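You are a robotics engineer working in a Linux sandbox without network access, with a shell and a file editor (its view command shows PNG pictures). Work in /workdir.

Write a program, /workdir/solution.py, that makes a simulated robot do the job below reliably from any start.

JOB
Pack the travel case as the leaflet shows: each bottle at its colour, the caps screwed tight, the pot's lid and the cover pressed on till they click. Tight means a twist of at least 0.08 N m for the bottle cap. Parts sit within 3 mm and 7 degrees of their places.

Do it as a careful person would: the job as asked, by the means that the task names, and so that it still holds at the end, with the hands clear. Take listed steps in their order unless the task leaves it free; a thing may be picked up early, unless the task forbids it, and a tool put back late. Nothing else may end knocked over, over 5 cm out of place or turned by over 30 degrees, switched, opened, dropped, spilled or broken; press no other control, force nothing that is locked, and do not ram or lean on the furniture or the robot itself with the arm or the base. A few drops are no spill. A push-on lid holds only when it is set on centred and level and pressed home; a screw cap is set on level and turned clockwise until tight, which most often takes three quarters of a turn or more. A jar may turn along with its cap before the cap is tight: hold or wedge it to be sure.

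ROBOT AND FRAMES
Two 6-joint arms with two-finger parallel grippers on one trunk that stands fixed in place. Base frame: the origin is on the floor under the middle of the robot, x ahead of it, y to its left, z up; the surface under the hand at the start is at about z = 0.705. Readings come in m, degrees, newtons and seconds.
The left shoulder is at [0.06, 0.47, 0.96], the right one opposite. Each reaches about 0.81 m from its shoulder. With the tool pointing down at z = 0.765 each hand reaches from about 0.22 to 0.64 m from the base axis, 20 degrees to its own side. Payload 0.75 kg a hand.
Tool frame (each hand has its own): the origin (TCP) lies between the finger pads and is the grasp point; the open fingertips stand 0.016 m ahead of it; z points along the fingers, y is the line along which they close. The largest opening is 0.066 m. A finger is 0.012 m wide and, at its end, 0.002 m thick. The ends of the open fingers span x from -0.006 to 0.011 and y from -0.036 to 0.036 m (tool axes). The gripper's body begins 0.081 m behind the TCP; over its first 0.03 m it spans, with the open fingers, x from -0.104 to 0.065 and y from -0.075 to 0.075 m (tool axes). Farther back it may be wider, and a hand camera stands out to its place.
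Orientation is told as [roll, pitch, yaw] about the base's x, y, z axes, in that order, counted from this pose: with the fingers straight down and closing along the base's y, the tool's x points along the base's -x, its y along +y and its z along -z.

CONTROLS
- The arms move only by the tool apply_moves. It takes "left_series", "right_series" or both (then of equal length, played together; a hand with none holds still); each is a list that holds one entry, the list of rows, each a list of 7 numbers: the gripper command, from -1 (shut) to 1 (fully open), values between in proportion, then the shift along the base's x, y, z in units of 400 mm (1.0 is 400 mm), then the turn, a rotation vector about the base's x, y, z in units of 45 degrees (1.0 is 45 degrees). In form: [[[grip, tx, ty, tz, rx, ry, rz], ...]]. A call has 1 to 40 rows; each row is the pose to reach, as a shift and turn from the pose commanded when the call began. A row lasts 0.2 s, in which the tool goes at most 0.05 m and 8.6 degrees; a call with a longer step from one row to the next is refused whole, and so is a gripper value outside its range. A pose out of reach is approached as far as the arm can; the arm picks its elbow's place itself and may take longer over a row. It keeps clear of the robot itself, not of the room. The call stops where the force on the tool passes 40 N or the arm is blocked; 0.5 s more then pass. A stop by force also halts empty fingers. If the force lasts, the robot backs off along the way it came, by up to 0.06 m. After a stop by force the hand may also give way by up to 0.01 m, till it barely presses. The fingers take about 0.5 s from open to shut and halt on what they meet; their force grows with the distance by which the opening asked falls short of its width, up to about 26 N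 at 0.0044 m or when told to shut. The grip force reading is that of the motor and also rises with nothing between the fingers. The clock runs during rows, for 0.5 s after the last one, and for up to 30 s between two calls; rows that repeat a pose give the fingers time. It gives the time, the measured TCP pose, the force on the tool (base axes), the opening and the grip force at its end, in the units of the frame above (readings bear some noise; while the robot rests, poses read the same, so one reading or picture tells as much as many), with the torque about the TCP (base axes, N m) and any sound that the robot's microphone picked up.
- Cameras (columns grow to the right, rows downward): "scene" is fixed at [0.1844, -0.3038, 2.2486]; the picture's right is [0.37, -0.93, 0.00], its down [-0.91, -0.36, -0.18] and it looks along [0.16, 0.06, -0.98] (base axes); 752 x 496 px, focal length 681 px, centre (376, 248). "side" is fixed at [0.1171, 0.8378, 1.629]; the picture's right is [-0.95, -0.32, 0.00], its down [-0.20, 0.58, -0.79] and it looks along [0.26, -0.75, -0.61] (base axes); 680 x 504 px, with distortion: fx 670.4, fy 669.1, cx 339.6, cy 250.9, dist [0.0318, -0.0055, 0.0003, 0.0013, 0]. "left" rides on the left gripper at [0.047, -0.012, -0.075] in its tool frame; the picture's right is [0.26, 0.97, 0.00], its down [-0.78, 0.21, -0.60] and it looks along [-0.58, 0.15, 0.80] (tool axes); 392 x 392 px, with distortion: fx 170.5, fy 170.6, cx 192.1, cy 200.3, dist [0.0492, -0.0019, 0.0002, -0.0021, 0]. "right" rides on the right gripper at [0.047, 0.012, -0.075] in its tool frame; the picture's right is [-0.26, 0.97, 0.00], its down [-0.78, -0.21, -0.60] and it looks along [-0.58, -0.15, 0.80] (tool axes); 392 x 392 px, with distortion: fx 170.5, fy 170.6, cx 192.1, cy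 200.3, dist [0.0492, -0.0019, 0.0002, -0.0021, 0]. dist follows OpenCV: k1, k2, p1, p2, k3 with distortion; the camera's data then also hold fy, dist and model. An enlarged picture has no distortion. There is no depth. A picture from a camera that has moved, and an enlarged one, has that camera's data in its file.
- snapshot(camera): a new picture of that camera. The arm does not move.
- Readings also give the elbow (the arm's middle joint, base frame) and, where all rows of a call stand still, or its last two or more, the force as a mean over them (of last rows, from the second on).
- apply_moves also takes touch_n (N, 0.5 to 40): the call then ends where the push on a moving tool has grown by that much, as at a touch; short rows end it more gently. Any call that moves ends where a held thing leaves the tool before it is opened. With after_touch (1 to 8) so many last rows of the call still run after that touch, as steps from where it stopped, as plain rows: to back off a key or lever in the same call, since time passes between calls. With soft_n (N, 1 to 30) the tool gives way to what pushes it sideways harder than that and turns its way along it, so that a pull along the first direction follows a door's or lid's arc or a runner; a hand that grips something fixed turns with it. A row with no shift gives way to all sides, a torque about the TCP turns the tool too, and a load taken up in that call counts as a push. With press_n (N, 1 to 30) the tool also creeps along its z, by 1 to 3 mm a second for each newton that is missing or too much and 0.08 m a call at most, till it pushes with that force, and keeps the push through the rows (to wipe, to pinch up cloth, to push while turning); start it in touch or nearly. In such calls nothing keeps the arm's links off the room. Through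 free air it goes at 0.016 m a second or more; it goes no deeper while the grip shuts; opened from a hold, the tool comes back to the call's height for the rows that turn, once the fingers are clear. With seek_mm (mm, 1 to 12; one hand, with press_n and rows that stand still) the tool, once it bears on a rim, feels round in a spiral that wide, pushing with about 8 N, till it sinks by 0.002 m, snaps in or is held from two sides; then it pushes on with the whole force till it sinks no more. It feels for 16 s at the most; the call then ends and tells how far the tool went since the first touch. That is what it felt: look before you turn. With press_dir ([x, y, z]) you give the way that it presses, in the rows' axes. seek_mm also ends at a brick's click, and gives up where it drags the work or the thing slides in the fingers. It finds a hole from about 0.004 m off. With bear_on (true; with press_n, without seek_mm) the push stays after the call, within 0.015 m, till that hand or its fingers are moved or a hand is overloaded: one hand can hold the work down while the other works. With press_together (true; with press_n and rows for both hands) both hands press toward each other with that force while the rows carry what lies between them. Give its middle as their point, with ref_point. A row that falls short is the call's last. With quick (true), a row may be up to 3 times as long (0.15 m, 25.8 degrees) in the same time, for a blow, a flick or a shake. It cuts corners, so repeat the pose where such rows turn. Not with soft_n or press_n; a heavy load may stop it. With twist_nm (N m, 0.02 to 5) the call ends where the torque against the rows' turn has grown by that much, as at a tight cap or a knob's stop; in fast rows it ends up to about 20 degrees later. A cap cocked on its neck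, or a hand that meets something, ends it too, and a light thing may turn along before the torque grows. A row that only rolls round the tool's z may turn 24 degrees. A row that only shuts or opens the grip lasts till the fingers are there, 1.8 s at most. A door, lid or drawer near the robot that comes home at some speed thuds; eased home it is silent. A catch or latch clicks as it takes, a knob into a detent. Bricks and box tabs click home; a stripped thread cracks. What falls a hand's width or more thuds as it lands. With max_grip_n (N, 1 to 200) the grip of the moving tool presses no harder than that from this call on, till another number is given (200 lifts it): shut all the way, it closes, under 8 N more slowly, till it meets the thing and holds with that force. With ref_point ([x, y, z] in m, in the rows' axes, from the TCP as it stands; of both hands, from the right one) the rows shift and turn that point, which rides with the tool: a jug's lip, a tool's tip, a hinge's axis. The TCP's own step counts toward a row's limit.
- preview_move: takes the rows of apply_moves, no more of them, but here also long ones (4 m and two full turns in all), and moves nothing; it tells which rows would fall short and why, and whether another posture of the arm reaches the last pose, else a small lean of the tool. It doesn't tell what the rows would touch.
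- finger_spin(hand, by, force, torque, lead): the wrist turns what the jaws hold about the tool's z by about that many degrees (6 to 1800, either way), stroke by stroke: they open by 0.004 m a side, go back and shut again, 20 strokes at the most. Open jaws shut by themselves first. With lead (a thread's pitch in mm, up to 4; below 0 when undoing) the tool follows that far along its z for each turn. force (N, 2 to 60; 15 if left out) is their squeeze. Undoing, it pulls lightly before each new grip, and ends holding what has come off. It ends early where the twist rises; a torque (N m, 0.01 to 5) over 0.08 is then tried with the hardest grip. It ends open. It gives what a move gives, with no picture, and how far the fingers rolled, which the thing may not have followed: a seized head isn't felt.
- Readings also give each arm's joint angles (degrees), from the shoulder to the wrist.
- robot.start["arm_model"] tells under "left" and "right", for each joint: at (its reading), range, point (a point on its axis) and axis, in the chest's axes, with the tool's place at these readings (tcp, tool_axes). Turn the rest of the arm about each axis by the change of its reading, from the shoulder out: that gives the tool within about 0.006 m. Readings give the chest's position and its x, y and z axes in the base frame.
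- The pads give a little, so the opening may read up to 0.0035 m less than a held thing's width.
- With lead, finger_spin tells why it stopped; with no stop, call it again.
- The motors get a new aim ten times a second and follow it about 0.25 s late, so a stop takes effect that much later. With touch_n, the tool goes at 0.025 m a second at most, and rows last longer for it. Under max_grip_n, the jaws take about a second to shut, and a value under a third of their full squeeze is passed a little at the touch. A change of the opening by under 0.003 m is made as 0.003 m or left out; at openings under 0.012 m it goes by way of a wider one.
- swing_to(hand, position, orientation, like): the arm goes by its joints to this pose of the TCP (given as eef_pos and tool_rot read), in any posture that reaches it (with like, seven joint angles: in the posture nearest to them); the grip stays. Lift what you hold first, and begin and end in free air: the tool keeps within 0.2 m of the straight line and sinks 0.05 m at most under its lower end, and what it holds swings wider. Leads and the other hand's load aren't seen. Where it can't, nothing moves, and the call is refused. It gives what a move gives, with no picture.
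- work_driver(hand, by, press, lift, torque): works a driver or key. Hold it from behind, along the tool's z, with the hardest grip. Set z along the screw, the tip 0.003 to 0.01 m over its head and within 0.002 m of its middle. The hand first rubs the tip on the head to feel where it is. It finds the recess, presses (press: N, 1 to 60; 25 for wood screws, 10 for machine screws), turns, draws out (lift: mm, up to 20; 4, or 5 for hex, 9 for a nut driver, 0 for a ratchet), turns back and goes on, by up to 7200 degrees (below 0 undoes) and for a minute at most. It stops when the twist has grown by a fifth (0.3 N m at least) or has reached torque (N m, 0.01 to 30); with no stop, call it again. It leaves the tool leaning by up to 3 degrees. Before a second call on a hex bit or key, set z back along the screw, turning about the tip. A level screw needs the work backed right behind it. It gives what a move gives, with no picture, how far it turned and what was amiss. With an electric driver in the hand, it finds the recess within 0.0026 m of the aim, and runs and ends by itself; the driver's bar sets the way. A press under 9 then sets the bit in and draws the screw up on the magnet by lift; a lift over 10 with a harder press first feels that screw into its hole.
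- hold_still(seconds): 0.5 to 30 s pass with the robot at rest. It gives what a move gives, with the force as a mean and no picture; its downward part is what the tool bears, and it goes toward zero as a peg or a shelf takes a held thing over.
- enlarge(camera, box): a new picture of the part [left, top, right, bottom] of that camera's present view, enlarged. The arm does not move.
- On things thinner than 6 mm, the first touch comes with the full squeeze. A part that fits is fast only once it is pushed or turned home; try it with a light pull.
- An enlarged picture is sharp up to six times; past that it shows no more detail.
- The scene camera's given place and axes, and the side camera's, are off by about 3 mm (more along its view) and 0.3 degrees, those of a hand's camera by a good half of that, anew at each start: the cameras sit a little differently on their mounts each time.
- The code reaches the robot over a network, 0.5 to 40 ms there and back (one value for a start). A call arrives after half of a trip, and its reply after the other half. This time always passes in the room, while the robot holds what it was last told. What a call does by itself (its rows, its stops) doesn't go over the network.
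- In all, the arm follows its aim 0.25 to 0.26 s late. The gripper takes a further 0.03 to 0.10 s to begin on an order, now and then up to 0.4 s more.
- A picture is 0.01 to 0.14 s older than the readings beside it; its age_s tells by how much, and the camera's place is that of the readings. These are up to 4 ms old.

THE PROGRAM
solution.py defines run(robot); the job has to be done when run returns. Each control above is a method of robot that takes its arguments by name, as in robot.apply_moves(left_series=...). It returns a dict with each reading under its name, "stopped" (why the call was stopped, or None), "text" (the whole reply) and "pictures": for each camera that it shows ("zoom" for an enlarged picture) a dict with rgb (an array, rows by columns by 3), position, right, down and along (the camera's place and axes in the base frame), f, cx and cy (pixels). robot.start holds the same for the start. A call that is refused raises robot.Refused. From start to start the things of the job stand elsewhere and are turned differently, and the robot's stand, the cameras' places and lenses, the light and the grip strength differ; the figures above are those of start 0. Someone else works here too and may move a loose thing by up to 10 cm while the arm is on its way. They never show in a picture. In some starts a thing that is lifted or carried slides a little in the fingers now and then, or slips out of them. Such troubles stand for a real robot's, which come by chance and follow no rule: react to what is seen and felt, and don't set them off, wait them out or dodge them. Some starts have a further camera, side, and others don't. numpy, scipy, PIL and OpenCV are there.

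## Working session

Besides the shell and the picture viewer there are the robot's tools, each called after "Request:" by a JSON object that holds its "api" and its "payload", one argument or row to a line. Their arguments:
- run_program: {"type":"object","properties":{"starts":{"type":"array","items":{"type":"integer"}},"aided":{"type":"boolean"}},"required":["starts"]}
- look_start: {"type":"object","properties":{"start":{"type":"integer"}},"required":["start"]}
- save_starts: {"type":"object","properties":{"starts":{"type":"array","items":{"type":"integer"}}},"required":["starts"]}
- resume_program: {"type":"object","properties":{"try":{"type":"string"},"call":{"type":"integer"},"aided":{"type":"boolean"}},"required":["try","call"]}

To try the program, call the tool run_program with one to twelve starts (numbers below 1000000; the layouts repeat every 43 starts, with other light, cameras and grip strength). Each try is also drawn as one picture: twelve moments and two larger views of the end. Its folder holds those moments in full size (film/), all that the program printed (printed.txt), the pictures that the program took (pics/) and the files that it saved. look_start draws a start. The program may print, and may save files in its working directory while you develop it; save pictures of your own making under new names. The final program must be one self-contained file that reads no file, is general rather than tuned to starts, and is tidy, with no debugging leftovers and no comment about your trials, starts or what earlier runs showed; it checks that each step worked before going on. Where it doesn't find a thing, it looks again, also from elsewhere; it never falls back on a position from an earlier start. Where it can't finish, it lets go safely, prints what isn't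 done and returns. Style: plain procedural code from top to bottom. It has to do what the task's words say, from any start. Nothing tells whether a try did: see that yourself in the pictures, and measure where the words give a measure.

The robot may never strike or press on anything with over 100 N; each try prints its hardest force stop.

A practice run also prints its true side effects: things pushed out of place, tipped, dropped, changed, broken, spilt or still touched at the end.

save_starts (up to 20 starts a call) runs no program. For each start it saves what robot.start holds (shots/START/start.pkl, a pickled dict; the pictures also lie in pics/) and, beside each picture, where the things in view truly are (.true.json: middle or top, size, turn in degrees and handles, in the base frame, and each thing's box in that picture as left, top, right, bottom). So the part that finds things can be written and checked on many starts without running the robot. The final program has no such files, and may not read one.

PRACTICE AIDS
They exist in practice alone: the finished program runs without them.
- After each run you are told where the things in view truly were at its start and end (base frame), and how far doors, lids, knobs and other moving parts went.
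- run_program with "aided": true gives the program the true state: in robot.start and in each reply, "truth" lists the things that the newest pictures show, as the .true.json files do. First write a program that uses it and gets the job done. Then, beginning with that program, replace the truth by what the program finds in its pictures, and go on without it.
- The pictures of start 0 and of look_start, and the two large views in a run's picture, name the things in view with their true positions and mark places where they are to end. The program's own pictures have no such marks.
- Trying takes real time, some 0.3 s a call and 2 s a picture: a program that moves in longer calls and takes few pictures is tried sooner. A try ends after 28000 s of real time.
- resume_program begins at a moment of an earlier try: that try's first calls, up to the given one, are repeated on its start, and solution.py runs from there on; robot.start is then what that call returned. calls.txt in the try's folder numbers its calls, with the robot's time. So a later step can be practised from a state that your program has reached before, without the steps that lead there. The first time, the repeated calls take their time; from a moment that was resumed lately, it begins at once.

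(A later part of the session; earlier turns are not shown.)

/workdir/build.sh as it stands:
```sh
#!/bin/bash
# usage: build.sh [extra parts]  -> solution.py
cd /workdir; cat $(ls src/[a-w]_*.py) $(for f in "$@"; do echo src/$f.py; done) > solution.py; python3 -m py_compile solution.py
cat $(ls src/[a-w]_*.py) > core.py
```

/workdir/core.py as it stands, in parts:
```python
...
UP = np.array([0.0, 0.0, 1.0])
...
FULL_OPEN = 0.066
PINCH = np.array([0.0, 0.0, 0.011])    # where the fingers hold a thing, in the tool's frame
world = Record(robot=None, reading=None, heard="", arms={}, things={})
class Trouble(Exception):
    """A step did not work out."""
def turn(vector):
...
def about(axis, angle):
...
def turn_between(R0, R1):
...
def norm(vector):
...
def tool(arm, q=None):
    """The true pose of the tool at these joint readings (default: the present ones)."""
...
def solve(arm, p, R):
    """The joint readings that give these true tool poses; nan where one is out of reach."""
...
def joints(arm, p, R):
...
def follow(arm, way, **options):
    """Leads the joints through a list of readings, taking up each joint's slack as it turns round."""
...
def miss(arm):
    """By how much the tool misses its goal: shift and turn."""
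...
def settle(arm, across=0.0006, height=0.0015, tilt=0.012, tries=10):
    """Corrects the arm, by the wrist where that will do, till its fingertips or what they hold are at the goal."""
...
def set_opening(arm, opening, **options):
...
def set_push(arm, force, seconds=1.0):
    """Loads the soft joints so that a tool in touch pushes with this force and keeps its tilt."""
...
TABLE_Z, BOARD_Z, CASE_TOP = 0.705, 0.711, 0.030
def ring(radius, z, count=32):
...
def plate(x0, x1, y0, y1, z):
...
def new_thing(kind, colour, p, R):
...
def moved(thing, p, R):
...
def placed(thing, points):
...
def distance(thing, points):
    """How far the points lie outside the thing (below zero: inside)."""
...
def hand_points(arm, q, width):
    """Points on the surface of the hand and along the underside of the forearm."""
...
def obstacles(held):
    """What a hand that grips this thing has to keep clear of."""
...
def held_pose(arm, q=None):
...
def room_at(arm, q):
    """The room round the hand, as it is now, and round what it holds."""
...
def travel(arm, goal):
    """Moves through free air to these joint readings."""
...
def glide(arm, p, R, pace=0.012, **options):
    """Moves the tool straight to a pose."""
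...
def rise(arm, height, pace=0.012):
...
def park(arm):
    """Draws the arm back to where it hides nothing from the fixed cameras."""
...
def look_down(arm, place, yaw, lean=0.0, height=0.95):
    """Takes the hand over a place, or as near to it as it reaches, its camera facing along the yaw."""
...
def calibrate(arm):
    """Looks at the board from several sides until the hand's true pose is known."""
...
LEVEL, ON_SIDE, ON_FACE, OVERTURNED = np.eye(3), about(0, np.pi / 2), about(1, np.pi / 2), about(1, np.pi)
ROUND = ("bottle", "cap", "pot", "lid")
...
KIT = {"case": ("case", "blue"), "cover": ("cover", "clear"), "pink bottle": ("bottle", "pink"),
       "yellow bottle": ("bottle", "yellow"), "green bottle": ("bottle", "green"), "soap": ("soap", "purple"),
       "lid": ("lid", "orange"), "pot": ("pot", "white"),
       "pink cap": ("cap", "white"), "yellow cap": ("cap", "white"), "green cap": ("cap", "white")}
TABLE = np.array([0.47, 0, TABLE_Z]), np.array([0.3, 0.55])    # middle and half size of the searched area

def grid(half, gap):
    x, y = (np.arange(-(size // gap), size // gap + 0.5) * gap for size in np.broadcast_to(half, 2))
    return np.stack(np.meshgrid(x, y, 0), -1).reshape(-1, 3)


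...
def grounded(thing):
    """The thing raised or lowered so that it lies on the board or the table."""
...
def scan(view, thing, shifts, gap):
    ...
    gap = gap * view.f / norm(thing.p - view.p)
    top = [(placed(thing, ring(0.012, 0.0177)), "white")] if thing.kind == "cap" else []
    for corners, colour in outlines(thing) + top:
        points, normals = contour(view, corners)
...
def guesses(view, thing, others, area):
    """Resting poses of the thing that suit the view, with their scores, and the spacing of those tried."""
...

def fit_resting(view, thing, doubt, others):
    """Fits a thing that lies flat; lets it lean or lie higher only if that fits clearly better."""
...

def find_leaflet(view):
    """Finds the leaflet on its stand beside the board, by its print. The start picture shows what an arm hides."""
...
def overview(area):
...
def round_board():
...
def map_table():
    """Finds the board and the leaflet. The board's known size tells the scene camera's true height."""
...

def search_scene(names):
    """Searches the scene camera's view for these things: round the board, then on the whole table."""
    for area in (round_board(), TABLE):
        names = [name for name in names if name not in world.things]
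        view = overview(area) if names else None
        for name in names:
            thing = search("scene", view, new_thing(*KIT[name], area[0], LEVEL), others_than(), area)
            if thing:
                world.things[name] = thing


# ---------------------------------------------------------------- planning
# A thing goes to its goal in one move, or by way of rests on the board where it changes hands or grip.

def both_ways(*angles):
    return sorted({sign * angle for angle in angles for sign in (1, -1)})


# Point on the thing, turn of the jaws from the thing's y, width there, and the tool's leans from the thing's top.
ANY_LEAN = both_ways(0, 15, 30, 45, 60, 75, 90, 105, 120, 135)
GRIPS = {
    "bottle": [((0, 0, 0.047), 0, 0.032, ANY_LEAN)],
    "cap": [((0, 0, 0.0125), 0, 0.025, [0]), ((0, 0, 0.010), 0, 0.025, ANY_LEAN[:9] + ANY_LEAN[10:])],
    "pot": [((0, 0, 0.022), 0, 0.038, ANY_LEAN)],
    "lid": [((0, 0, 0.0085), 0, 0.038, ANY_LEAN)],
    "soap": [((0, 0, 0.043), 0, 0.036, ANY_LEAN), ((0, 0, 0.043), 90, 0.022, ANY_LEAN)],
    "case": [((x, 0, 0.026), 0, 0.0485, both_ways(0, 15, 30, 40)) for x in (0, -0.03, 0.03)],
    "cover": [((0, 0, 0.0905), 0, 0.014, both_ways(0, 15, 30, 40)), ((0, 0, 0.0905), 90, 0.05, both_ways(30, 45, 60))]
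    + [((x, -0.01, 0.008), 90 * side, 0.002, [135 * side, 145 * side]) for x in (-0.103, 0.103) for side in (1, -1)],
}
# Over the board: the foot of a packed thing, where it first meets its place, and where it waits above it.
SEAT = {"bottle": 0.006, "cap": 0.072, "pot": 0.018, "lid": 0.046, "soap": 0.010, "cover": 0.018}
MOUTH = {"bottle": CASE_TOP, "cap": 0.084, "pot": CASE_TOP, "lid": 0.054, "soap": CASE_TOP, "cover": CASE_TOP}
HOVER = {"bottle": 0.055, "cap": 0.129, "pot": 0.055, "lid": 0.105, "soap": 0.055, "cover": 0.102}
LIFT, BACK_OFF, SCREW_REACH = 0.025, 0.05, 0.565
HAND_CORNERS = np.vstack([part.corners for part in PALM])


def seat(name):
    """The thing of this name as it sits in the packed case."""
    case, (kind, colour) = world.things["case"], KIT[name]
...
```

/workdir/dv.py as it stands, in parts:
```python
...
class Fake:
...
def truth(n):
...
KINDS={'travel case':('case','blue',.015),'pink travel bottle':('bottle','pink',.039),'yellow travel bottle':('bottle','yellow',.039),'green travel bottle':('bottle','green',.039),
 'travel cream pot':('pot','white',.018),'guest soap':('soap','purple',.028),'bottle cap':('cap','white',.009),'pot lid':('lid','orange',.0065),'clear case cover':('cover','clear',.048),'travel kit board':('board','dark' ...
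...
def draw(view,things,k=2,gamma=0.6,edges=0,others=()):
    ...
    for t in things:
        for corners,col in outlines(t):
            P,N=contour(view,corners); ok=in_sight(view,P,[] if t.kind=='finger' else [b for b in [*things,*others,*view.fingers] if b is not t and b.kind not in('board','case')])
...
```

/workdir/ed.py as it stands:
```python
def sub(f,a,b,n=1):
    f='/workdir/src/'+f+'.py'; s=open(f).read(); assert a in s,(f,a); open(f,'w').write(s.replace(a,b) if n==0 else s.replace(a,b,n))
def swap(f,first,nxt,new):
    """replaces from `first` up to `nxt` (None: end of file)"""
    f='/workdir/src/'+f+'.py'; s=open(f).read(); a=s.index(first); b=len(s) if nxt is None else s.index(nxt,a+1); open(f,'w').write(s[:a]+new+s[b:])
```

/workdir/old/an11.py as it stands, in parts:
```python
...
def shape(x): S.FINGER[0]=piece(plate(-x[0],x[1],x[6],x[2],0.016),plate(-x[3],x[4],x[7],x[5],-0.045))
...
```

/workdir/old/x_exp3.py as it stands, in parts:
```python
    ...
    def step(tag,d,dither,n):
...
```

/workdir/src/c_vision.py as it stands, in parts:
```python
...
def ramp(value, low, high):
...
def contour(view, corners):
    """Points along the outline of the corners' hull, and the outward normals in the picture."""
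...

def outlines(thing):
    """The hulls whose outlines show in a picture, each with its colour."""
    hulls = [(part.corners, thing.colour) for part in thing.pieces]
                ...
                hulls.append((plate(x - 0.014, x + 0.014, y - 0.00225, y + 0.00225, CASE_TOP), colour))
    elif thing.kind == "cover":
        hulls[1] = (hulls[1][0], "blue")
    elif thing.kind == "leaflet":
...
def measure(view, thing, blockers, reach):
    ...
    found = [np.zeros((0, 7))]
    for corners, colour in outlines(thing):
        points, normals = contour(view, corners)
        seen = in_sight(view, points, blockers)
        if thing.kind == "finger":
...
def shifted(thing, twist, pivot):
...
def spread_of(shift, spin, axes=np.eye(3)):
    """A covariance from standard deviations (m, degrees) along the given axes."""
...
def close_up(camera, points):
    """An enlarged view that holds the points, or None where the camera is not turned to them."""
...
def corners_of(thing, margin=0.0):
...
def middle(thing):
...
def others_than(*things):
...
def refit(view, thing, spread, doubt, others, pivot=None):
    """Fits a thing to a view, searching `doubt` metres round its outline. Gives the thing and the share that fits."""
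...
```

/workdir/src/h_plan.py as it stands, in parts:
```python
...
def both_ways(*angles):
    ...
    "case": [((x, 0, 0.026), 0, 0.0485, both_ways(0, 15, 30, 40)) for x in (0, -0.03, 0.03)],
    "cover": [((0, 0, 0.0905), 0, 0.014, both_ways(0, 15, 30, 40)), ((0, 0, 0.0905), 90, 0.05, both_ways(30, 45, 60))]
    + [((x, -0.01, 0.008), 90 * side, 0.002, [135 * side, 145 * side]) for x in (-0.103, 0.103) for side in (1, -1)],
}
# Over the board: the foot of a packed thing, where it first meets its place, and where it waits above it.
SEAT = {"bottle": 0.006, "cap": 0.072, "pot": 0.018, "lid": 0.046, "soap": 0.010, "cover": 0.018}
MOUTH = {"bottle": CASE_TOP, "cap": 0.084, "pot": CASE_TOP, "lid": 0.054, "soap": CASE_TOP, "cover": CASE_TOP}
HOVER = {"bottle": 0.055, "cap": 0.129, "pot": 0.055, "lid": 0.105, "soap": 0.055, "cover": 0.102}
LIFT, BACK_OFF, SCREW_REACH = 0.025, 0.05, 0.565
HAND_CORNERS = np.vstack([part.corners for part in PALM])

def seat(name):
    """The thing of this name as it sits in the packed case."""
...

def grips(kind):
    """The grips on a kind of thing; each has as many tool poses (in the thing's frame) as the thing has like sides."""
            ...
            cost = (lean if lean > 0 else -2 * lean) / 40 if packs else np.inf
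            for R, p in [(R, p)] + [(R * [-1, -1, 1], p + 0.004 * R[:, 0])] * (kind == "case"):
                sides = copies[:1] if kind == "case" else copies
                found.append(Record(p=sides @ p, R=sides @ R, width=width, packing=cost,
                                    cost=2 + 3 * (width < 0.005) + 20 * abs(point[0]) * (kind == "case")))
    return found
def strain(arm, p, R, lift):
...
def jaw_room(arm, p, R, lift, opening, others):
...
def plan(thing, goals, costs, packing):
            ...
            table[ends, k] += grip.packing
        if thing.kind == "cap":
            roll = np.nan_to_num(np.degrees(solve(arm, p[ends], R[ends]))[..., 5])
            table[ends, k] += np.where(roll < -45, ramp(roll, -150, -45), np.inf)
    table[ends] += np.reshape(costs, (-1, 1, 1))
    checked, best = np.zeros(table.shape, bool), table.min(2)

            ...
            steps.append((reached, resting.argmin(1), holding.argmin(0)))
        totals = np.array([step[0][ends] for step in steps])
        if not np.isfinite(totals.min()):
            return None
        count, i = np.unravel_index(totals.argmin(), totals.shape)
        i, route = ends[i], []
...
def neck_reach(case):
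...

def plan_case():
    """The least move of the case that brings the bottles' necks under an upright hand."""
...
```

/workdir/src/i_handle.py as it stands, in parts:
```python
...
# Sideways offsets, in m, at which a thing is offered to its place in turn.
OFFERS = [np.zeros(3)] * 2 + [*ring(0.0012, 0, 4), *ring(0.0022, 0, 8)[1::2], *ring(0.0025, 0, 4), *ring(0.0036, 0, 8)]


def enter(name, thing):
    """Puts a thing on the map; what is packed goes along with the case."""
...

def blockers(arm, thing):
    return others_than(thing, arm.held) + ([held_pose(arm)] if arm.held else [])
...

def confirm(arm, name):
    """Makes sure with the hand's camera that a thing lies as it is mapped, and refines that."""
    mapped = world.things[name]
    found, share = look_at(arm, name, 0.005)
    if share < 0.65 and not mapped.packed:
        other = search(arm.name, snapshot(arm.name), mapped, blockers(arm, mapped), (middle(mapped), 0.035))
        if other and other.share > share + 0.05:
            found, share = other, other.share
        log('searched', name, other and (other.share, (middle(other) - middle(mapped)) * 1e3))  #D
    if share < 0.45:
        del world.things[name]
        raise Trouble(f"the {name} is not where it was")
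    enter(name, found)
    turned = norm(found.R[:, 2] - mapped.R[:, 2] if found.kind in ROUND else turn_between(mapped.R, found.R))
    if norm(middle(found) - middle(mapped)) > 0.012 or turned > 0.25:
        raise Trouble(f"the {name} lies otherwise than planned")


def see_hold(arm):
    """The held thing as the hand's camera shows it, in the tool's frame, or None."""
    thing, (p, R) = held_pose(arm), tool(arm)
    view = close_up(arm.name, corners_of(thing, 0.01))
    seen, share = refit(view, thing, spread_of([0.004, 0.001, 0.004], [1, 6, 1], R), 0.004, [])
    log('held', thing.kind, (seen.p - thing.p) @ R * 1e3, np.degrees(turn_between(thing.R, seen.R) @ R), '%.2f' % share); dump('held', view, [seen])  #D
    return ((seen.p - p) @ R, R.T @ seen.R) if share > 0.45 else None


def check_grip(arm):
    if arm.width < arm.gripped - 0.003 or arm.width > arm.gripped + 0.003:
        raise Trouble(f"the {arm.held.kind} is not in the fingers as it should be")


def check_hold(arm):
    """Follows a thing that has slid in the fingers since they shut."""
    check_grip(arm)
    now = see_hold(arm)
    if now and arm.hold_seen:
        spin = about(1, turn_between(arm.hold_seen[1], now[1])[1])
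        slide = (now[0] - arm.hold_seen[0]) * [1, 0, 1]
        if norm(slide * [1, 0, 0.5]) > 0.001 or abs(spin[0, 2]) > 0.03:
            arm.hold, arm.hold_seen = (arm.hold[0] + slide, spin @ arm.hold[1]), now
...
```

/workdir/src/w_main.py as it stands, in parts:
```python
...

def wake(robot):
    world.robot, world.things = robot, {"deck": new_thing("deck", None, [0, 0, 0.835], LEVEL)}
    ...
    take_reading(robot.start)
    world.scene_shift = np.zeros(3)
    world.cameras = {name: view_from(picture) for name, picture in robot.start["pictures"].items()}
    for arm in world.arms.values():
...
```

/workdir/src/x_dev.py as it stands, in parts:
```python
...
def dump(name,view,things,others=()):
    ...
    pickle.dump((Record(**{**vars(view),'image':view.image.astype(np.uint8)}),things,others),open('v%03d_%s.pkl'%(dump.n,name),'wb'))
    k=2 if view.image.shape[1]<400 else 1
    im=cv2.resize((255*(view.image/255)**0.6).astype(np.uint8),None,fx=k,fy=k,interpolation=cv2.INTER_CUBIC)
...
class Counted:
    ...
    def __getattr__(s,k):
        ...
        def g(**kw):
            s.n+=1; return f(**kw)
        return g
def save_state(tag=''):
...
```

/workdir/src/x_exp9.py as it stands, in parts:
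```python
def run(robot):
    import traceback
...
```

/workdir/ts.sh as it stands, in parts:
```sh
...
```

```bash
cd /workdir && export OMP_NUM_THREADS=1 && python3 - <<'E'
from ed import *
sub('g_find','''    top = [(placed(thing, ring(0.012, 0.0177)), "white")] if thing.kind == "cap" else []
    for corners, colour in outlines(thing) + top:''','''    for corners, colour in outlines(thing):''')
sub('c_vision','''def outlines(thing):
    """The hulls whose outlines show in a picture, each with its colour."""''','''def outlines(thing, close=False):
    """The hulls whose outlines show in a picture, each with its colour. Seen close, a cap's rounded edge is none."""''')
sub('c_vision','''    elif thing.kind == "cover":
        hulls[1]''','''    elif thing.kind == "cap" and not close:
        hulls.append((ring(0.012, 0.0177), "white"))
    elif thing.kind == "cover":
        hulls[1]''')
sub('c_vision','''    for corners, colour in outlines(thing):
        points, normals = contour(view, corners)
        seen''','''    for corners, colour in outlines(thing, view.f / norm(thing.p - view.p) > 3200):
        points, normals = contour(view, corners)
        seen''')
sub('x_dev','outlines(t):','outlines(t,view.f/norm(t.p-view.p)>3200):')
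E
./build.sh x_dev; python3 - <<'E'
from dv import *
for n in range(30):
    o=[(t['name'],t['tilt']) for t in truth(n) if t['name'] in KINDS and 3<t['tilt'] and t['name'] not in('clear case cover','travel case leaflet') and not ('bottle' in t['name'] and t['tilt']>80 and 'cap' not in t['name'])]
    if o: print(n,o)
E
(time bash ts.sh) 2>&1 | cut -c1-260
```

```text
3 [('bottle cap', 22)]
4 [('bottle cap', 23)]
15 [('bottle cap', 28)]
19 [('bottle cap', 25), ('bottle cap', 20)]
20 [('bottle cap', 17)]
22 [('bottle cap', 22)]
28 [('bottle cap', 27)]
43 22s 45 dz 1.8 ['leaflet:8mm/0'] 75 75 90 99 85 99 97 100 85 85 85
44 26s 45 dz -7.8 ['pink cap:3mm/0', 'leaflet:?'] 89 82 89 92 68 92 90 98 98 95 95
46 24s 50 dz -5.2 ['green cap:3mm/19', 'leaflet:?'] 78 69 91 93 100 95 89 100 99 99 89
49 22s 48 dz -5.7 ['lid:2mm/90', 'leaflet:17mm/0'] 75 77 86 86 99 83 57 100 95 94 97
54 23s 47 dz -5.2 ['leaflet:?'] 78 57 93 99 87 94 86 100 99 97 97
62 24s 47 dz -6.6 ['yellow cap:3mm/17', 'green cap:1mm/77', 'leaflet:?'] 69 81 89 100 88 92 94 97 96 84 69
63 25s 50 dz 0.3 ['pink bottle:3mm/0', 'yellow bottle:3mm/0', 'green bottle:3mm/180', 'green cap:4mm/14', 'leaflet:13mm/0'] 88 88 90 96 70 85 93 100 94 92 88
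67 25s 49 dz -7.3 ['leaflet:?'] 72 79 92 87 88 100 90 98 97 97 95
69 23s 53 dz 0.3 ['cover:6mm/0', 'leaflet:5mm/0'] 72 90 80 80 91 96 77 100 100 100 98
71 26s 55 dz 3.7 ['green cap:2mm/23', 'leaflet:?'] 73 70 77 72 81 92 98 99 97 94 93

real	2m15.770s
user	4m13.367s
sys	0m4.649s
```

```bash
cd /workdir && export OMP_NUM_THREADS=1 && python3 - <<'E'
from ed import *
swap('g_find','def fit_resting','def find_leaflet','''def askew(thing):
    return abs(thing.R[2]).max() < 0.998 and not (thing.kind in ROUND and abs(thing.R[2, 2]) < 0.06)


def fit_resting(view, thing, doubt, others):
    """Fits a thing that lies flat; lets it lean or lie higher only if that fits clearly better."""
    size = np.ptp(corners_of(thing), axis=0).max()
    yaw = 0.01 if thing.kind in ROUND and abs(thing.R[2, 2]) > 0.999 else np.degrees(2 * doubt / size)
    height = 0.015 if thing.kind == "board" else 0.0008
    flat, share = refit(view, thing, spread_of([doubt, doubt, height], [0.01, 0.01, yaw]), doubt, others)
    if askew(thing) or share < 0.8 and not thing.packed and thing.kind not in ("board", "case"):
        free, better = refit(view, flat, spread_of(0.003, np.degrees(0.005 / size)), 0.003, others)
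        if askew(thing) or better > share + 0.15:
            return free, better - 0.1
    return flat, share


def search(camera, view, thing, others, area):
    """Searches a view for a thing and checks the best guesses in enlarged pictures. Gives it or None."""
    found, gap = guesses(view, thing, others, area)
    if camera == "scene":
        refuted = [middle(wrong) for wrong in world.refuted if wrong.kind == thing.kind]
        found = [pair for pair in found if all(norm(middle(pair[1]) - place) > 0.015 for place in refuted)]
    best, best_score, best_share = None, 0, 0.5
    for score, guess in found[:8]:
        if score < max(0.12, 0.7 * best_score):
            break
        close = close_up(camera, corners_of(guess, 3 * gap))
        if close:
            guess, share = fit_resting(close, guess, 1.5 * gap, others)
            share -= 0.08 * (guess.R[2, 2] < 0.7 and thing.kind != "cover")
            log('   guess', thing.kind, '%.2f %.2f' % (score, share), middle(guess) * 1e3, guess.R[2, 2].round(2))  #D
            if share > best_share:
                best, best_score, best_share = guess, score, share
                best.share = share
    return best


''')
swap('g_find','def search_scene',None,'''def search_scene(names):
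    """Searches the scene camera's view for these things: round the board, then on the whole table."""
    for area in (round_board(), TABLE):
        view = overview(area) if names else None
        for name in list(names):
            others = others_than(world.things.get(name))
            thing = search("scene", view, new_thing(*KIT[name], area[0], LEVEL), others, area)
            if thing:
                enter(name, thing)
                names = [other for other in names if other != name]


def search_by_hand(names):
    """Takes the hands' cameras over the table till these things are found."""
    for x, y in ((-0.12, -0.15), (0.08, -0.15), (-0.12, 0.08), (0.08, 0.1), (-0.12, 0.3), (0.08, 0.33), (0, -0.33)):
        place = world.things["board"].p + [x, y, 0]
        arm, area = world.arms["left" if place[1] > 0 else "right"], (place, 0.14)
        names = [name for name in names if name not in world.things]
        park(world.arms["right" if place[1] > 0 else "left"])
        if names and look_down(arm, place, 0, 0, 1.0):
            view = close_up(arm.name, place + plate(-0.17, 0.17, -0.17, 0.17, 0.02))
            for name in names:
                thing = search(arm.name, view, new_thing(*KIT[name], place, LEVEL), others_than(), area)
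                if thing and thing.share > 0.6:
                    enter(name, thing)
    park(arm)


def survey():
    """Brings the map up to date: things may have been moved, or have slipped."""
    for arm in world.arms.values():
        park(arm)
    view, lost = overview(round_board()), [name for name in KIT if name not in world.things]
    for name, thing in list(world.things.items()):
        if name in KIT and not thing.packed:
            found, share = fit_resting(view, thing, 0.006, others_than(thing))
            if share < 0.55:
                lost.append(name)
            elif norm(middle(found) - middle(thing)) > 0.003 and not askew(found):
                enter(name, found)
            log('   survey', name, '%.2f' % share, (middle(found) - middle(thing)) * 1e3) if share < .6 or norm(middle(found) - middle(thing)) > 0.003 else 0  #D
    log('SURVEY', lost); dump('survey', view, [t for n, t in world.things.items() if n in KIT])  #D
    search_scene(lost)
''')
# map helpers move to g_find
s=open('src/i_handle.py').read(); a=s.index('def enter('); b=s.index('def blockers'); helpers=s[a:b]; open('src/i_handle.py','w').write(s[:a]+s[b:])
s=open('src/h_plan.py').read(); a=s.index('def seat('); b=s.index('def grips'); seat=s[a:b]; s=s[:a]+s[b:]
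a=s.index('# Over the board: the foot'); b=s.index('LIFT, BACK_OFF'); heights=s[a:b]; open('src/h_plan.py','w').write(s[:a]+s[b:])
sub('g_find','\n\n\ndef grid(','\n'+heights+'\n\n'+seat+helpers+'def grid(')

swap('h_plan','    "cover": [((0','}\n','''    "cover": [((0, 0, 0.0905), 0, 0.014, both_ways(0, 15, 30, 40)),
              ((0, 0, 0.0905), 90, 0.05, both_ways(30, 45, 60, 70, 80, 90))]
    + [((x, -0.012, 0.007), 90 * side, 0.002, [lean * side for lean in (122, 132, 142)])
       for x in (-0.103, 0.103) for side in (1, -1)],
''')
sub('h_plan','''                                    cost=2 + 3 * (width < 0.005) + 20 * abs(point[0]) * (kind == "case")))''','''                                    cost=2 + extra))''')
sub('h_plan','''            for R, p in [(R, p)]''','''            extra = {"case": 20 * abs(point[0]), "cover": 3 if width < 0.005 else 3 * ramp(abs(lean), 60, 90)}.get(kind, 0)
            for R, p in [(R, p)]''')
sub('h_plan','''        if thing.kind == "cap":
            roll = np.nan_to_num(np.degrees(solve(arm, p[ends], R[ends]))[..., 5])
            table[ends, k] += np.where(roll < -45, ramp(roll, -150, -45), np.inf)
    table[ends] += np.reshape(costs, (-1, 1, 1))
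''','''        if packing and thing.kind == "cap":
            roll = np.nan_to_num(np.degrees(solve(arm, p[ends], R[ends]))[..., 5])
            table[ends, k] += np.where(roll < -45, ramp(roll, -150, -45), np.inf)
    table[ends] += np.reshape(costs, (-1, 1, 1))
    table[0] += np.random.default_rng(world.setbacks).random(table.shape[1:]) * min(2 * world.setbacks, 4)
''')
sub('h_plan','''        totals = np.array([step[0][ends] for step in steps])
''','''        totals = np.array([step[0][ends] for step in steps])
        if packing and thing.kind == "cap" and askew(thing):
            totals[0] = np.inf
''')
swap('h_plan','def plan_case',None,'''def plan_shift(thing, cost_of):
    """The move of a thing to the free place on the board that costs least."""
    turns = [about(2, np.radians(yaw)) @ thing.R for yaw in both_ways(0, 12, 24, 45, 70, 90)]
    if thing.kind in ROUND and thing.R[2, 2] > 0.7:
        turns = [LEVEL]
    goals = free_rests(thing, turns, 0.008, 0.016)
    costs = np.array([cost_of(goal) + 3 * norm(turn_between(thing.R, goal.R)) for goal in goals])
    order = [i for i in costs.argsort()[:400] if np.isfinite(costs[i])]
    return plan(thing, [goals[i] for i in order], costs[order], False) if order else None


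def plan_case():
    """The least move of the case that brings the bottles' necks under an upright hand."""
    def cost_of(goal):
        reach = neck_reach(goal)
        return 60 * norm(goal.p - case.p) + 1.5 * ramp(reach, SCREW_REACH - 0.025, SCREW_REACH) if reach < SCREW_REACH else np.inf

    case = world.things["case"]
    return plan_shift(case, cost_of)


def plan_clearing(name):
    """Finds a thing that keeps the hand from this one, and a move that gets it out of the way."""
    thing, goal, everything = world.things[name], seat(name), world.things
    loose = [other for other in KIT if other != name and other in everything and not everything[other].packed]
    for other in sorted(loose, key=lambda other: distance(everything[other], middle(thing)))[:3]:
        world.things = {key: t for key, t in everything.items() if key != other and not (other == "case" and t.packed)}
        move = plan(thing, [goal], [0], True)
        world.things = everything
        if not move:
            continue
        q = joints(move.arm, placed(thing, move.take[0]), thing.R @ move.take[1])
        hand = hand_points(move.arm, q, FULL_OPEN)
        shadow = hand[hand[:, 2] < BOARD_Z + 0.15][::4] * [1, 1, 0] + (BOARD_Z + 0.005) * UP

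        def cost_of(rest):
            room = distance(rest, shadow).min()
            if room < 0.02 or other == "case" and name != "cover" and neck_reach(rest) > SCREW_REACH:
                return np.inf
            return 20 * norm(rest.p - everything[other].p) + 5 * ramp(room, 0.07, 0.02)

        move = plan_shift(everything[other], cost_of)
        if move:
            return other, move
    return name, None
''')

swap('i_handle','def confirm',None,'''def confirm(arm, name):
    """Makes sure with the hand's camera that a thing lies as it is mapped, and refines that."""
    mapped = world.things[name]
    found, share = look_at(arm, name, 0.005)
    if share < (0.6 if name in ("case", "cover") else 0.75):
        view = close_up(arm.name, corners_of(mapped, 0.06))
        other = view and search(arm.name, view, mapped, blockers(arm, mapped), (middle(mapped), 0.035))
        if other and other.share > share + 0.05:
            found, share = other, other.share
        log('searched', name, other and (other.share, (middle(other) - middle(mapped)) * 1e3))  #D
    if share < 0.45:
        world.refuted.append(world.things.pop(name))
        raise Trouble(f"the {name} is not where it was")
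    enter(name, found)
    turned = norm(found.R[:, 2] - mapped.R[:, 2] if found.kind in ROUND else turn_between(mapped.R, found.R))
    if norm(middle(found) - middle(mapped)) > 0.012 or turned > 0.2:
        raise Trouble(f"the {name} lies otherwise than planned")


def check_grip(arm):
    if abs(arm.width - arm.gripped) > 0.003:
        raise Trouble(f"the {arm.held.kind} is not in the fingers as it should be")


def check_hold(arm):
    """Sees with the hand's camera how the thing sits in the fingers: it may have slid."""
    check_grip(arm)
    thing, (p, R) = held_pose(arm), tool(arm)
    view, pinch = close_up(arm.name, corners_of(thing, 0.008)), p + R @ PINCH
    others = [world.things["case"]] if thing.kind != "case" and "case" in world.things else []
    seen, share = refit(view, thing, spread_of([0.001, 0.0002, 0.001], [2, 1.5, 1], R), 0.003, others, pinch)
    log('held', thing.kind, (seen.p + seen.R @ thing.R.T @ (pinch - thing.p) - pinch) @ R * 1e3, np.degrees(turn_between(thing.R, seen.R) @ R), '%.2f' % share)  #D
    if share < 0.75:
        loose, down = spread_of([0.004, 0.0002, 0.004], [2, 8, 1], R), R[2, 1] * R[:, 1] - UP
        trials = [shifted(thing, np.r_[slide * down, pitch * R[:, 1]], pinch)
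                  for slide in (-0.005, 0, 0.005, 0.011) for pitch in (0, -0.2, 0.2)]
        other, better = max((refit(view, trial, loose, 0.004, others, pinch) for trial in trials), key=lambda fit: fit[1])
        if better > share + 0.15:
            seen, share = other, better
            log('SLID', (seen.p + seen.R @ thing.R.T @ (pinch - thing.p) - pinch) @ R * 1e3, np.degrees(turn_between(thing.R, seen.R) @ R), '%.2f' % share)  #D
    dump('held', view, [seen], others)  #D
    if share > 0.5:
        arm.hold = (seen.p - p) @ R, R.T @ seen.R


def shut_on(arm, thing, move):
    """Shuts the fingers on a thing: they set it straight and in the middle between them."""
    (p, R), planned = tool(arm), move.take[1].T
    pitch = np.arctan2(*(R.T @ thing.R[:, 2])[::2]) - np.arctan2(*planned[::2, 2])
    arm.hold = (thing.p - p) @ R * [1, 0, 1] - planned @ move.take[0] * [0, 1, 0], about(1, pitch) @ planned
    set_opening(arm, 0)
    state(arm, 'shut')  #D
    arm.held, arm.gripped = thing, move.width - 0.0015
    check_grip(arm)


def take(name, move):
    """Grips a thing as planned and lifts it."""
    arm = move.arm

    def grip_pose():
        return placed(world.things[name], move.take[0]), world.things[name].R @ move.take[1]

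    p, R = grip_pose()
    openings = [min(move.width + extra, FULL_OPEN) for extra in (0.018, 0.013, 0.008)]
    others = obstacles(world.things[name])
    set_opening(arm, next((w for w in openings if jaw_room(arm, p, R, LIFT, w, others) > 0.003), openings[-1]))
    travel(arm, joints(arm, p - BACK_OFF * R[:, 2], R))
    confirm(arm, name)
    p, R = grip_pose()
    glide(arm, p - 0.022 * R[:, 2], R)
    settle(arm, 0.001, 0.002, tries=3)
    glide(arm, p, R, 0.008)
    if norm(miss(arm)[:3]) > 0.007:
        raise Trouble(f"the fingers met something on their way to the {name}")
    settle(arm, tries=6)
    state(arm, 'at')  #D
    shut_on(arm, world.things[name], move)
    rise(arm, LIFT)
    state(arm, 'lifted')  #D
    check_hold(arm)


def aim(arm, goal, R, height=0.0):
    """The tool pose, turned about as R, that holds the thing at this height over its goal."""
    axes = R @ arm.hold[1]
    if goal.kind in ROUND:
        R = turn(np.cross(axes[:, 2], goal.R[:, 2])) @ R
    else:
        side = np.sign(axes[:, 0] @ goal.R[:, 0])
        R = goal.R * [side, side, 1] @ arm.hold[1].T
    return goal.p + height * UP - R @ arm.hold[0], R


def carry(arm, p, R):
    travel(arm, joints(arm, p, R))
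    check_hold(arm)


def lower(arm, p, R, step, tries=2):
    """Lowers the tool to a pose in steps, keeping it in line, till it bears on something. Gives the height left."""
    height = tool(arm, arm.goal)[0][2] - p[2]
    for height in np.linspace(height, 0, max(int(height / step), 0) + 2)[1:]:
        glide(arm, p + height * UP, R, 0.004)
        state(arm, 'low%.0f' % (height * 1e3))  #D
        if miss(arm)[2] < -0.0045:
            break
        settle(arm, height=0.01, tries=tries)
    return tool(arm)[0][2] - p[2]


def ease(arm):
    """Takes the load off a tool that bears on something."""
    p, R = tool(arm, arm.goal)
    arm.push = np.zeros(6)
    glide(arm, np.r_[p[:2], tool(arm)[0][2]], R, 0.004)


def let_go(arm):
    ease(arm)
    arm.held = None
    set_opening(arm, arm.width + 0.009)
    state(arm, 'open')  #D
    back_off(arm)


def back_off(arm):
    p, R = tool(arm, arm.goal)
    glide(arm, p - BACK_OFF * R[:, 2], R)


def set_down(name, move):
    """Sets the held thing down on the board."""
    arm = move.arm
    carry(arm, *aim(arm, move.goal, move.put, LIFT))
    glide(arm, *aim(arm, move.goal, move.put, 0.01))
    settle(arm, 0.002, 0.002, tries=3)
    left = lower(arm, *aim(arm, move.goal, move.put, -0.008), 0.005, 0)
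    check_grip(arm)
    if left > 0.02:
        raise Trouble(f"something is under the {name}")
    enter(name, grounded(moved(move.goal, held_pose(arm).p, move.goal.R)))
    let_go(arm)


def sight_seat(name, move):
    """Carries the thing to where the hand's camera sees past it, and finds its place exactly."""
    arm, kind = move.arm, KIT[name][0]
    p, R = aim(arm, seat(name), move.put, HOVER[kind] - SEAT[kind])
    if kind == "cover":
        sides = [p + 0.095 * side * R[:, 1] for side in (arm.side, -arm.side)]
        p = min(sides, key=lambda p: strain(arm, p[None], R[None], 0)[0] + 9 * (room_at(arm, solve(arm, p, R)) < 0.02))
    carry(arm, p, R)
    case, share = look_at(arm, "case", 0.005)
    if share < 0.45:
        raise Trouble("the case is not where it was")
    enter("case", case)
    goal, host = seat(name), {"cap": name.replace("cap", "bottle"), "lid": "pot"}.get(kind)
    if host:
        found, share = look_at(arm, host, 0.002)
        if share > 0.5:
            goal.p[:2] = found.p[:2]
    return goal


def insert(name, move):
    """Lowers the held thing into its place, offering it anew a little aside as long as it bears on the rim."""
    arm, kind = move.arm, KIT[name][0]
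    mouth, hover = MOUTH[kind] - SEAT[kind], HOVER[kind] - SEAT[kind]
    landing = THREAD if kind == "cap" else 0
    for offsets in OFFERS:
        goal = sight_seat(name, move)
        glide(arm, *aim(arm, goal, move.put, hover))
        for offset in offsets:
            offer = moved(goal, goal.p + goal.R @ offset, goal.R)
            glide(arm, *aim(arm, offer, move.put, mouth + 0.005))
            settle(arm, 0.0005, tilt=0.006 if kind == "cover" else 0.012)
            state(arm, 'offer')  #D
            lower(arm, *aim(arm, offer, move.put, max(mouth - 0.008, landing)), 0.003)
            if miss(arm)[2] > -0.0045:
                lower(arm, *aim(arm, offer, move.put, landing - 0.006), 0.006, 1)
            check_hold(arm)
            height = held_pose(arm).p[2] - goal.p[2]
            log('HEIGHT', name, offset * 1e3, '%.1f' % (height * 1e3), (held_pose(arm).p - goal.p)[:2] @ goal.R[:2, :2] * 1e3)  #D
            if height < (mouth + landing) / 2:
                return goal
        glide(arm, *aim(arm, offer, move.put, hover))
    raise Trouble(f"the {name} does not go into its place")


def press_home(arm):
    """Presses the held lid or cover harder and harder till it clicks."""
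    for force in range(4, 33, 4):
        if "snap" not in world.heard:
            set_push(arm, -force * UP, 0.4)
            state(arm, 'push%d' % force)  #D
    if "snap" not in world.heard:
        raise Trouble(f"the {arm.held.kind} did not click")


def roll_to(arm, degrees):
    """Turns the last joint alone. Gives the twist that the hand then feels."""
    follow(arm, [np.r_[arm.goal[:5], np.radians(degrees)]])
    return world.reading[arm.name + "_moment"][2]


def regrip(move):
    """Opens the fingers round the cap, turns them back and takes it anew, upright and in the middle."""
    arm = move.arm
    ease(arm)
    cap = held_pose(arm)
    arm.held = None
    set_opening(arm, 0.031)
    roll_to(arm, -158)
    R = tool(arm, arm.goal)[1]
    glide(arm, cap.p + move.take[0][2] * UP, turn(np.cross(R[:, 2], -UP)) @ R, 0.004)
    settle(arm, height=0.001, tries=6)
    state(arm, 'back')  #D
    shut_on(arm, moved(cap, cap.p, LEVEL), move)
    check_hold(arm)


def screw(move, goal):
    """Runs the cap down under a light push, then tightens it under one that keeps the bottle from turning."""
    arm, force = move.arm, 5
    for stroke in range(7):
        if stroke or abs(arm.hold[0][0]) > 0.002 or abs(arm.hold[1][0, 2]) > 0.05:
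            regrip(move)
        ease(arm)
        rise(arm, -0.002, 0.004)
        set_push(arm, -force * UP, 0.6)
        twists = []
        for angle in np.arange(150, np.degrees(arm.goal[5]), -25)[::-1]:
            twists.append(roll_to(arm, angle))
            state(arm, 't%d/%.2f' % (np.degrees(arm.q[5]), np.degrees(arm.goal[5] - arm.q[5])))  #D
            if min(twists[-2:]) > 0.25 and len(twists) > 1:
                break
        check_hold(arm)
        height = held_pose(arm).p[2] - goal.p[2]
        log('STROKE', stroke, force, 'h%.1f' % (height * 1e3), 'tw %.3f' % np.mean(twists[-6:]), (np.array(twists) * 100).round().astype(int))  #D
        if force > 5 and height < 0.0025 and np.mean(twists[-6:]) > 0.125:
            return
        if stroke and (height < 0.0025 or stroke > 2):
            force = min(max(force + 4, 13), 21)
    raise Trouble("the cap does not get tight")


def pack(name, move):
    """Puts the held thing into its place and makes it fast."""
    arm, kind = move.arm, KIT[name][0]
    world.heard = ""
    goal = insert(name, move)
    save_state('inserted ' + name)  #D
    if kind == "cap":
        screw(move, goal)
    elif kind in ("lid", "cover"):
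        press_home(arm)
    let_go(arm)
    enter(name, packed(name))
    look_at(arm, name, 0.003)


def put_back(name, arm):
    """After a setback: sets a thing that is still held down where it came from, and frees the hand."""
    if arm.held and arm.width > arm.gripped / 2:
        thing, arm.gripped = arm.held, arm.width
        ease(arm)
        if distance(world.things["case"], held_pose(arm).p) < 0.08 and name != "case":
            rise(arm, max(0, BOARD_Z + HOVER[thing.kind] - held_pose(arm).p[2]))
        set_down(name, Record(arm=arm, goal=thing, put=thing.R @ arm.hold[1].T))
    elif arm.held:
        world.things.pop(name)
        let_go(arm)
    elif tool(arm)[0][2] < BOARD_Z + 0.11:
        ease(arm)
        back_off(arm)
''')
swap('i_handle','OFFERS =','def blockers','''OFFERS = [np.zeros((1, 3)), [np.zeros(3), *ring(0.0012, 0, 4)], ring(0.0022, 0, 8), ring(0.0034, 0, 8)]
THREAD = 0.006    # how far a cap goes down as it is screwed on


''')
sub('w_main','''    world.scene_shift = np.zeros(3)
''','''    world.scene_shift, world.refuted, world.setbacks = np.zeros(3), [], 0
''')
sub('w_main','def wake(robot):','''STEPS = [["pink bottle", "yellow bottle", "green bottle"], ["pink cap", "yellow cap", "green cap"],
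         ["pot"], ["lid"], ["soap"], ["cover"]]


def wake(robot):''')
open('src/w_main.py','a').write('''

def to_do(names):
    return [name for name in names if name not in world.things or not world.things[name].packed]


def choose_move(names):
    """The next move towards packing one of these things: the name of what to move, and how."""
    if "case" not in world.things:
        raise Trouble("the case was not found")
    if to_do(STEPS[1]) and neck_reach(world.things["case"]) > SCREW_REACH + 0.008:
        move = plan_case()
        if move:
            move.last = False
            return "case", move
    names = [name for name in names if name in world.things]
    for name in names:
        move = plan(world.things[name], [seat(name)], [0], True)
        if move:
            return name, move
    for name in names:
        other, move = plan_clearing(name)
        if move:
            move.last = False
            return other, move
    for name in names:
        world.refuted.append(world.things.pop(name))
    raise Trouble("no way was found to the next thing")


def free_hands(name):
    """Leaves both hands empty: a held thing goes back to its place or, failing that, straight down."""
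    for arm in world.arms.values():
        try:
            put_back(name, arm)
        except (Trouble, world.robot.Refused) as trouble:
            log('  put back:', trouble)  #D
            if arm.held:
                p, R = tool(arm, arm.goal)
                lower(arm, p + (TABLE_Z - 0.01 - corners_of(held_pose(arm))[:, 2].min()) * UP, R, 0.006, 0)
                world.things.pop(name, None)
                let_go(arm)


def work(names):
    """Makes moves till all these things are packed. False if that takes too many."""
    names, name, world.setbacks = list(names), None, 0
    for _ in range(8 + 4 * len(names)):
        try:
            survey()
            search_by_hand(list(KIT))
            save_state('round')  #D
            name, move = choose_move(to_do(names))
            log('MOVE', name, move.arm.name, move.last, move.width, 't%.0f' % world.reading['time_s'])  #D
            take(name, move)
            (pack if move.last else set_down)(name, move)
        except (Trouble, world.robot.Refused) as trouble:
            print("Setback:", trouble)
            log('TROUBLE', trouble)  #D
            world.setbacks += 1
            names.sort(key=lambda other: other == name)
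            free_hands(name)
        if not to_do(names):
            return True
    return False


def run(robot):
    wake(robot)
    try:
        for arm in world.arms.values():
            park(arm)
        map_table()
        search_scene(list(KIT))
        for arm in world.arms.values():
            calibrate(arm)
            log(arm.name, np.degrees(arm.error[:6]), arm.error[6:] * 1000, arm.mount[0] * 1e3)  #D
            park(arm)
        for names in STEPS:
            if not work(names):
                break
        for arm in world.arms.values():
            park(arm)
    except (Trouble, robot.Refused) as trouble:
        print("Stopped:", trouble)
    left = to_do(sum(STEPS, []))
    print("Not done: " + ", ".join(left) if left else "The case is packed.")
''')
s=open('src/x_dev.py').read(); a=s.index('def run(robot)')
open('src/x_dev.py','w').write(s[:a]+'''main=run
def run(robot):
    import traceback
    try: run2(robot)
    except Exception: log(traceback.format_exc()[-900:]); print('CRASH',traceback.format_exc()[-300:])
def run2(robot): main(Counted(robot))
def go_on():
    try:
        for names in STEPS:
            if to_do(names) and not work(names): break
        for arm in world.arms.values(): park(arm)
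    except Trouble as t: print('Stopped',t)
    print(to_do(sum(STEPS,[])))
''')
E
cat > mock.py <<'E'
"""kinematic dry run: ideal arms, no vision"""
from tplan import *
import traceback
def play(arm,commands,pace=0.04,rest=0,**o):
    arm.q=arm.goal.copy(); arm.command=commands[-1]
    if arm.opening>0: arm.width=arm.opening
    elif not arm.held: arm.width=play.w-.0015
    if abs(arm.push).max()>0: world.heard+='snap'
    world.reading[arm.name+'_moment']=[0,0,.2]
    return True
S.play=play; S.regain_track=lambda arm:None; S.look_at=lambda arm,name,doubt:(world.things[name],1); S.check_hold=lambda arm:None
S.survey=lambda *a:[park(a) for a in world.arms.values()]; S.search_by_hand=lambda n:None
_take=S.take
def take(name,m): play.w=m.width; OUT.append(name[:2]+name.split()[-1][0]*(' ' in name)+':'+m.arm.name[0]+('%.0f'%(m.width*1e3) if name=='cover' else '')); _take(name,m)
S.take=take; Fake.Refused=KeyboardInterrupt
def pr(*a):
    e=sys.exc_info()[1]; OUT.append('!'+str(e)+' @'+'/'.join(f.name for f in traceback.extract_tb(e.__traceback__)[1:]))
    if sum(o[0]=='!' for o in OUT)>2: raise StopIteration
S.print=pr
if __name__=='__main__':
  for n in map(int,[a for a in sys.argv[1:] if a!='-v']):
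    T=load(n); OUT=[]; t0=time.time()
    try:
        for names in STEPS:
            if not work([k for k in names if k in T]): OUT.append('FAIL'); break
    except StopIteration: pass
    print(n,'%.0fs'%(time.time()-t0),' '.join(OUT),flush=True)
E
./build.sh x_dev; (python3 mock.py $(seq 0 14) > tmp/o1 2>&1 &  python3 mock.py $(seq 15 29) > tmp/o2 2>&1; wait); cat tmp/o1 tmp/o2 | cut -c1-330
```

```text
0 14s ca:r pib:l yeb:l yeb:r grb:r pic:r yec:l yec:r grc:l grc:r po:r li:r so:r ca:r co:r2 co:l50 co:r14
1 11s ca:r pib:l yeb:l grb:l pic:l yec:l yec:r grc:l grc:r po:r li:r so:r co:r50 co:r14
2 6s pib:l pib:r yeb:r grb:r pic:r yec:r grc:l grc:r po:r li:r so:r co:r14
3 11s ca:r pib:l yeb:l grb:l pic:l pic:r yec:l yec:r grc:l grc:r po:r li:r so:r co:r50 co:l14
4 10s ca:r pib:l yeb:l grb:r pic:r yec:r grc:l grc:r po:r li:r so:r co:r50 co:r14
5 4s pib:l yeb:l grb:l pic:l yec:l grc:l po:l li:r so:r co:r14
6 24s pib:l yeb:r grb:r pic:r yec:l yec:r grc:l grc:r po:r li:r so:r co:r50 co:r50 co:r14
7 10s ca:r pib:l pib:l yeb:l grb:l pic:l yec:l yec:r grc:l grc:r po:r li:r !no way was found to the next thing @choose_move !no way was found to the next thing @choose_move !no way was found to the next thing @choose_move
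8 8s pib:l yeb:r grb:r pic:r yec:r grc:r po:r li:r so:r ca:r co:r2 co:r50 co:r14
9 11s pib:l pib:r yeb:r grb:r pic:r yec:l yec:r grc:l grc:r po:r li:r so:r ca:r co:r2 co:r50 co:r14
10 31s ca:r pib:l pib:l yeb:l grb:l grb:r pic:l yec:l yec:r yec:r grc:l grc:r grc:r po:r li:r so:r ca:r co:r2 co:r50 co:l14
11 17s pib:l yeb:l grb:l pic:l yec:l grc:l grc:r po:r li:r so:l so:r ca:r co:r2 co:l50 co:r14
12 11s ca:r pib:l yeb:l grb:l pic:r yec:l yec:r grc:l grc:r po:r li:r so:r !no free way for the right arm @take/take/travel/free_way so:r !no free way for the right arm @take/take/travel/free_way so:r !no free way for the right arm @take/take/travel/free_way
13 10s ca:r pib:l yeb:l yeb:r grb:l grb:r pic:l pic:r yec:l yec:r grc:l grc:r po:r li:r so:r co:r50 co:r14
14 11s ca:r pib:l yeb:l grb:l pic:l yec:l yec:r grc:l grc:r po:r li:r so:r !no way was found to the next thing @choose_move !no way was found to the next thing @choose_move !no way was found to the next thing @choose_move
15 9s ca:r pib:l yeb:l grb:l pic:l yec:l grc:l po:r li:r so:r co:r2 co:r50 co:r14
16 10s ca:r pib:l yeb:l grb:l pic:l yec:l grc:l grc:r po:r li:r so:r co:r2 co:r50 co:r14
17 19s ca:r pib:l yeb:l grb:l pic:l yec:l grc:l grc:r grc:r po:r li:r so:r co:r50 co:r14
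18 11s ca:r pib:l yeb:l grb:l pic:l yec:l yec:r grc:l grc:r po:r li:r so:r co:r50 co:r14
19 12s ca:r pib:l yeb:l grb:l pic:l pic:r yec:l yec:r grc:l grc:r po:r li:r so:r co:r2 co:l2 co:l50 co:r14
20 10s pib:l pib:r yeb:l yeb:r grb:l grb:r pic:r yec:l yec:r grc:l grc:r po:r li:r so:r co:r50 co:r50 co:r14
21 11s ca:r pib:l yeb:l grb:l grb:r pic:r yec:l yec:r grc:l grc:r po:r li:r so:r so:r co:r14
22 13s ca:l pib:l yeb:l grb:l pic:l yec:l grc:l po:r po:l li:r li:l so:l co:r50 !no free way for the right arm @take/take/travel/free_way co:r50 !no free way for the right arm @take/take/travel/free_way co:r50 !no free way for the right arm @take/take/travel/free_way
23 13s ca:l pib:l pib:r yeb:l grb:l pic:l pic:r yec:l yec:r grc:l grc:r po:r li:r so:l co:r14
24 11s ca:r pib:l yeb:l grb:l pic:l yec:l yec:r grc:l grc:r po:r li:r so:r co:r50 co:r14
25 7s ca:r pib:l pib:l yeb:l grb:l pic:l yec:l grc:l po:r li:r so:r co:r14
26 5s pib:l pib:r yeb:r grb:r pic:r yec:r grc:r po:r li:r so:r co:r50 co:r14
27 10s ca:r pib:l yeb:l grb:l pic:l yec:l grc:l grc:r po:r li:r so:r co:r50 co:r14
28 61s pib:l yeb:l grb:l pic:l yec:l !no way was found to the next thing @choose_move !no way was found to the next thing @choose_move !no way was found to the next thing @choose_move
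29 13s ca:r pib:l yeb:l grb:l pic:r yec:r grc:l grc:r po:r li:r so:r ca:r co:r2 !no free way for the right arm @<lambda>/park/travel/free_way co:r50 co:r14Traceback (most recent call last):
  File "<stdin>", line 539, in <module>
ValueError: substring not found
```

```bash
cd /workdir && export OMP_NUM_THREADS=1 && python3 - <<'E'
from ed import *
sub('x_dev','''            s.n+=1; return f(**kw)
''','''            s.n+=1; r=f(**kw)
            if r.get('truth') and k in('enlarge','snapshot'): dump.truth=r['truth']
            return r
''')
sub('x_dev','''    k=2 if view''','''    import json; json.dump(getattr(dump,'truth',None),open('t%03d.json'%dump.n,'w'),default=lambda o:np.array(o).tolist())
    k=2 if view''')
open('src/x_dev.py','a').write('''main=run
def run(robot):
    import traceback
    try: run2(robot)
    except Exception: log(traceback.format_exc()[-900:]); print('CRASH',traceback.format_exc()[-300:])
def run2(robot): main(Counted(robot))
def go_on():
    try:
        for names in STEPS:
            if to_do(names) and not work(names): break
        for arm in world.arms.values(): park(arm)
    except Trouble as t: print('Stopped',t)
    print(to_do(sum(STEPS,[])))
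''')
E
rm src/x_exp9.py; ./build.sh x_dev; python3 -m pyflakes solution.py 2>/dev/null | head
```

```text
(no output)
```

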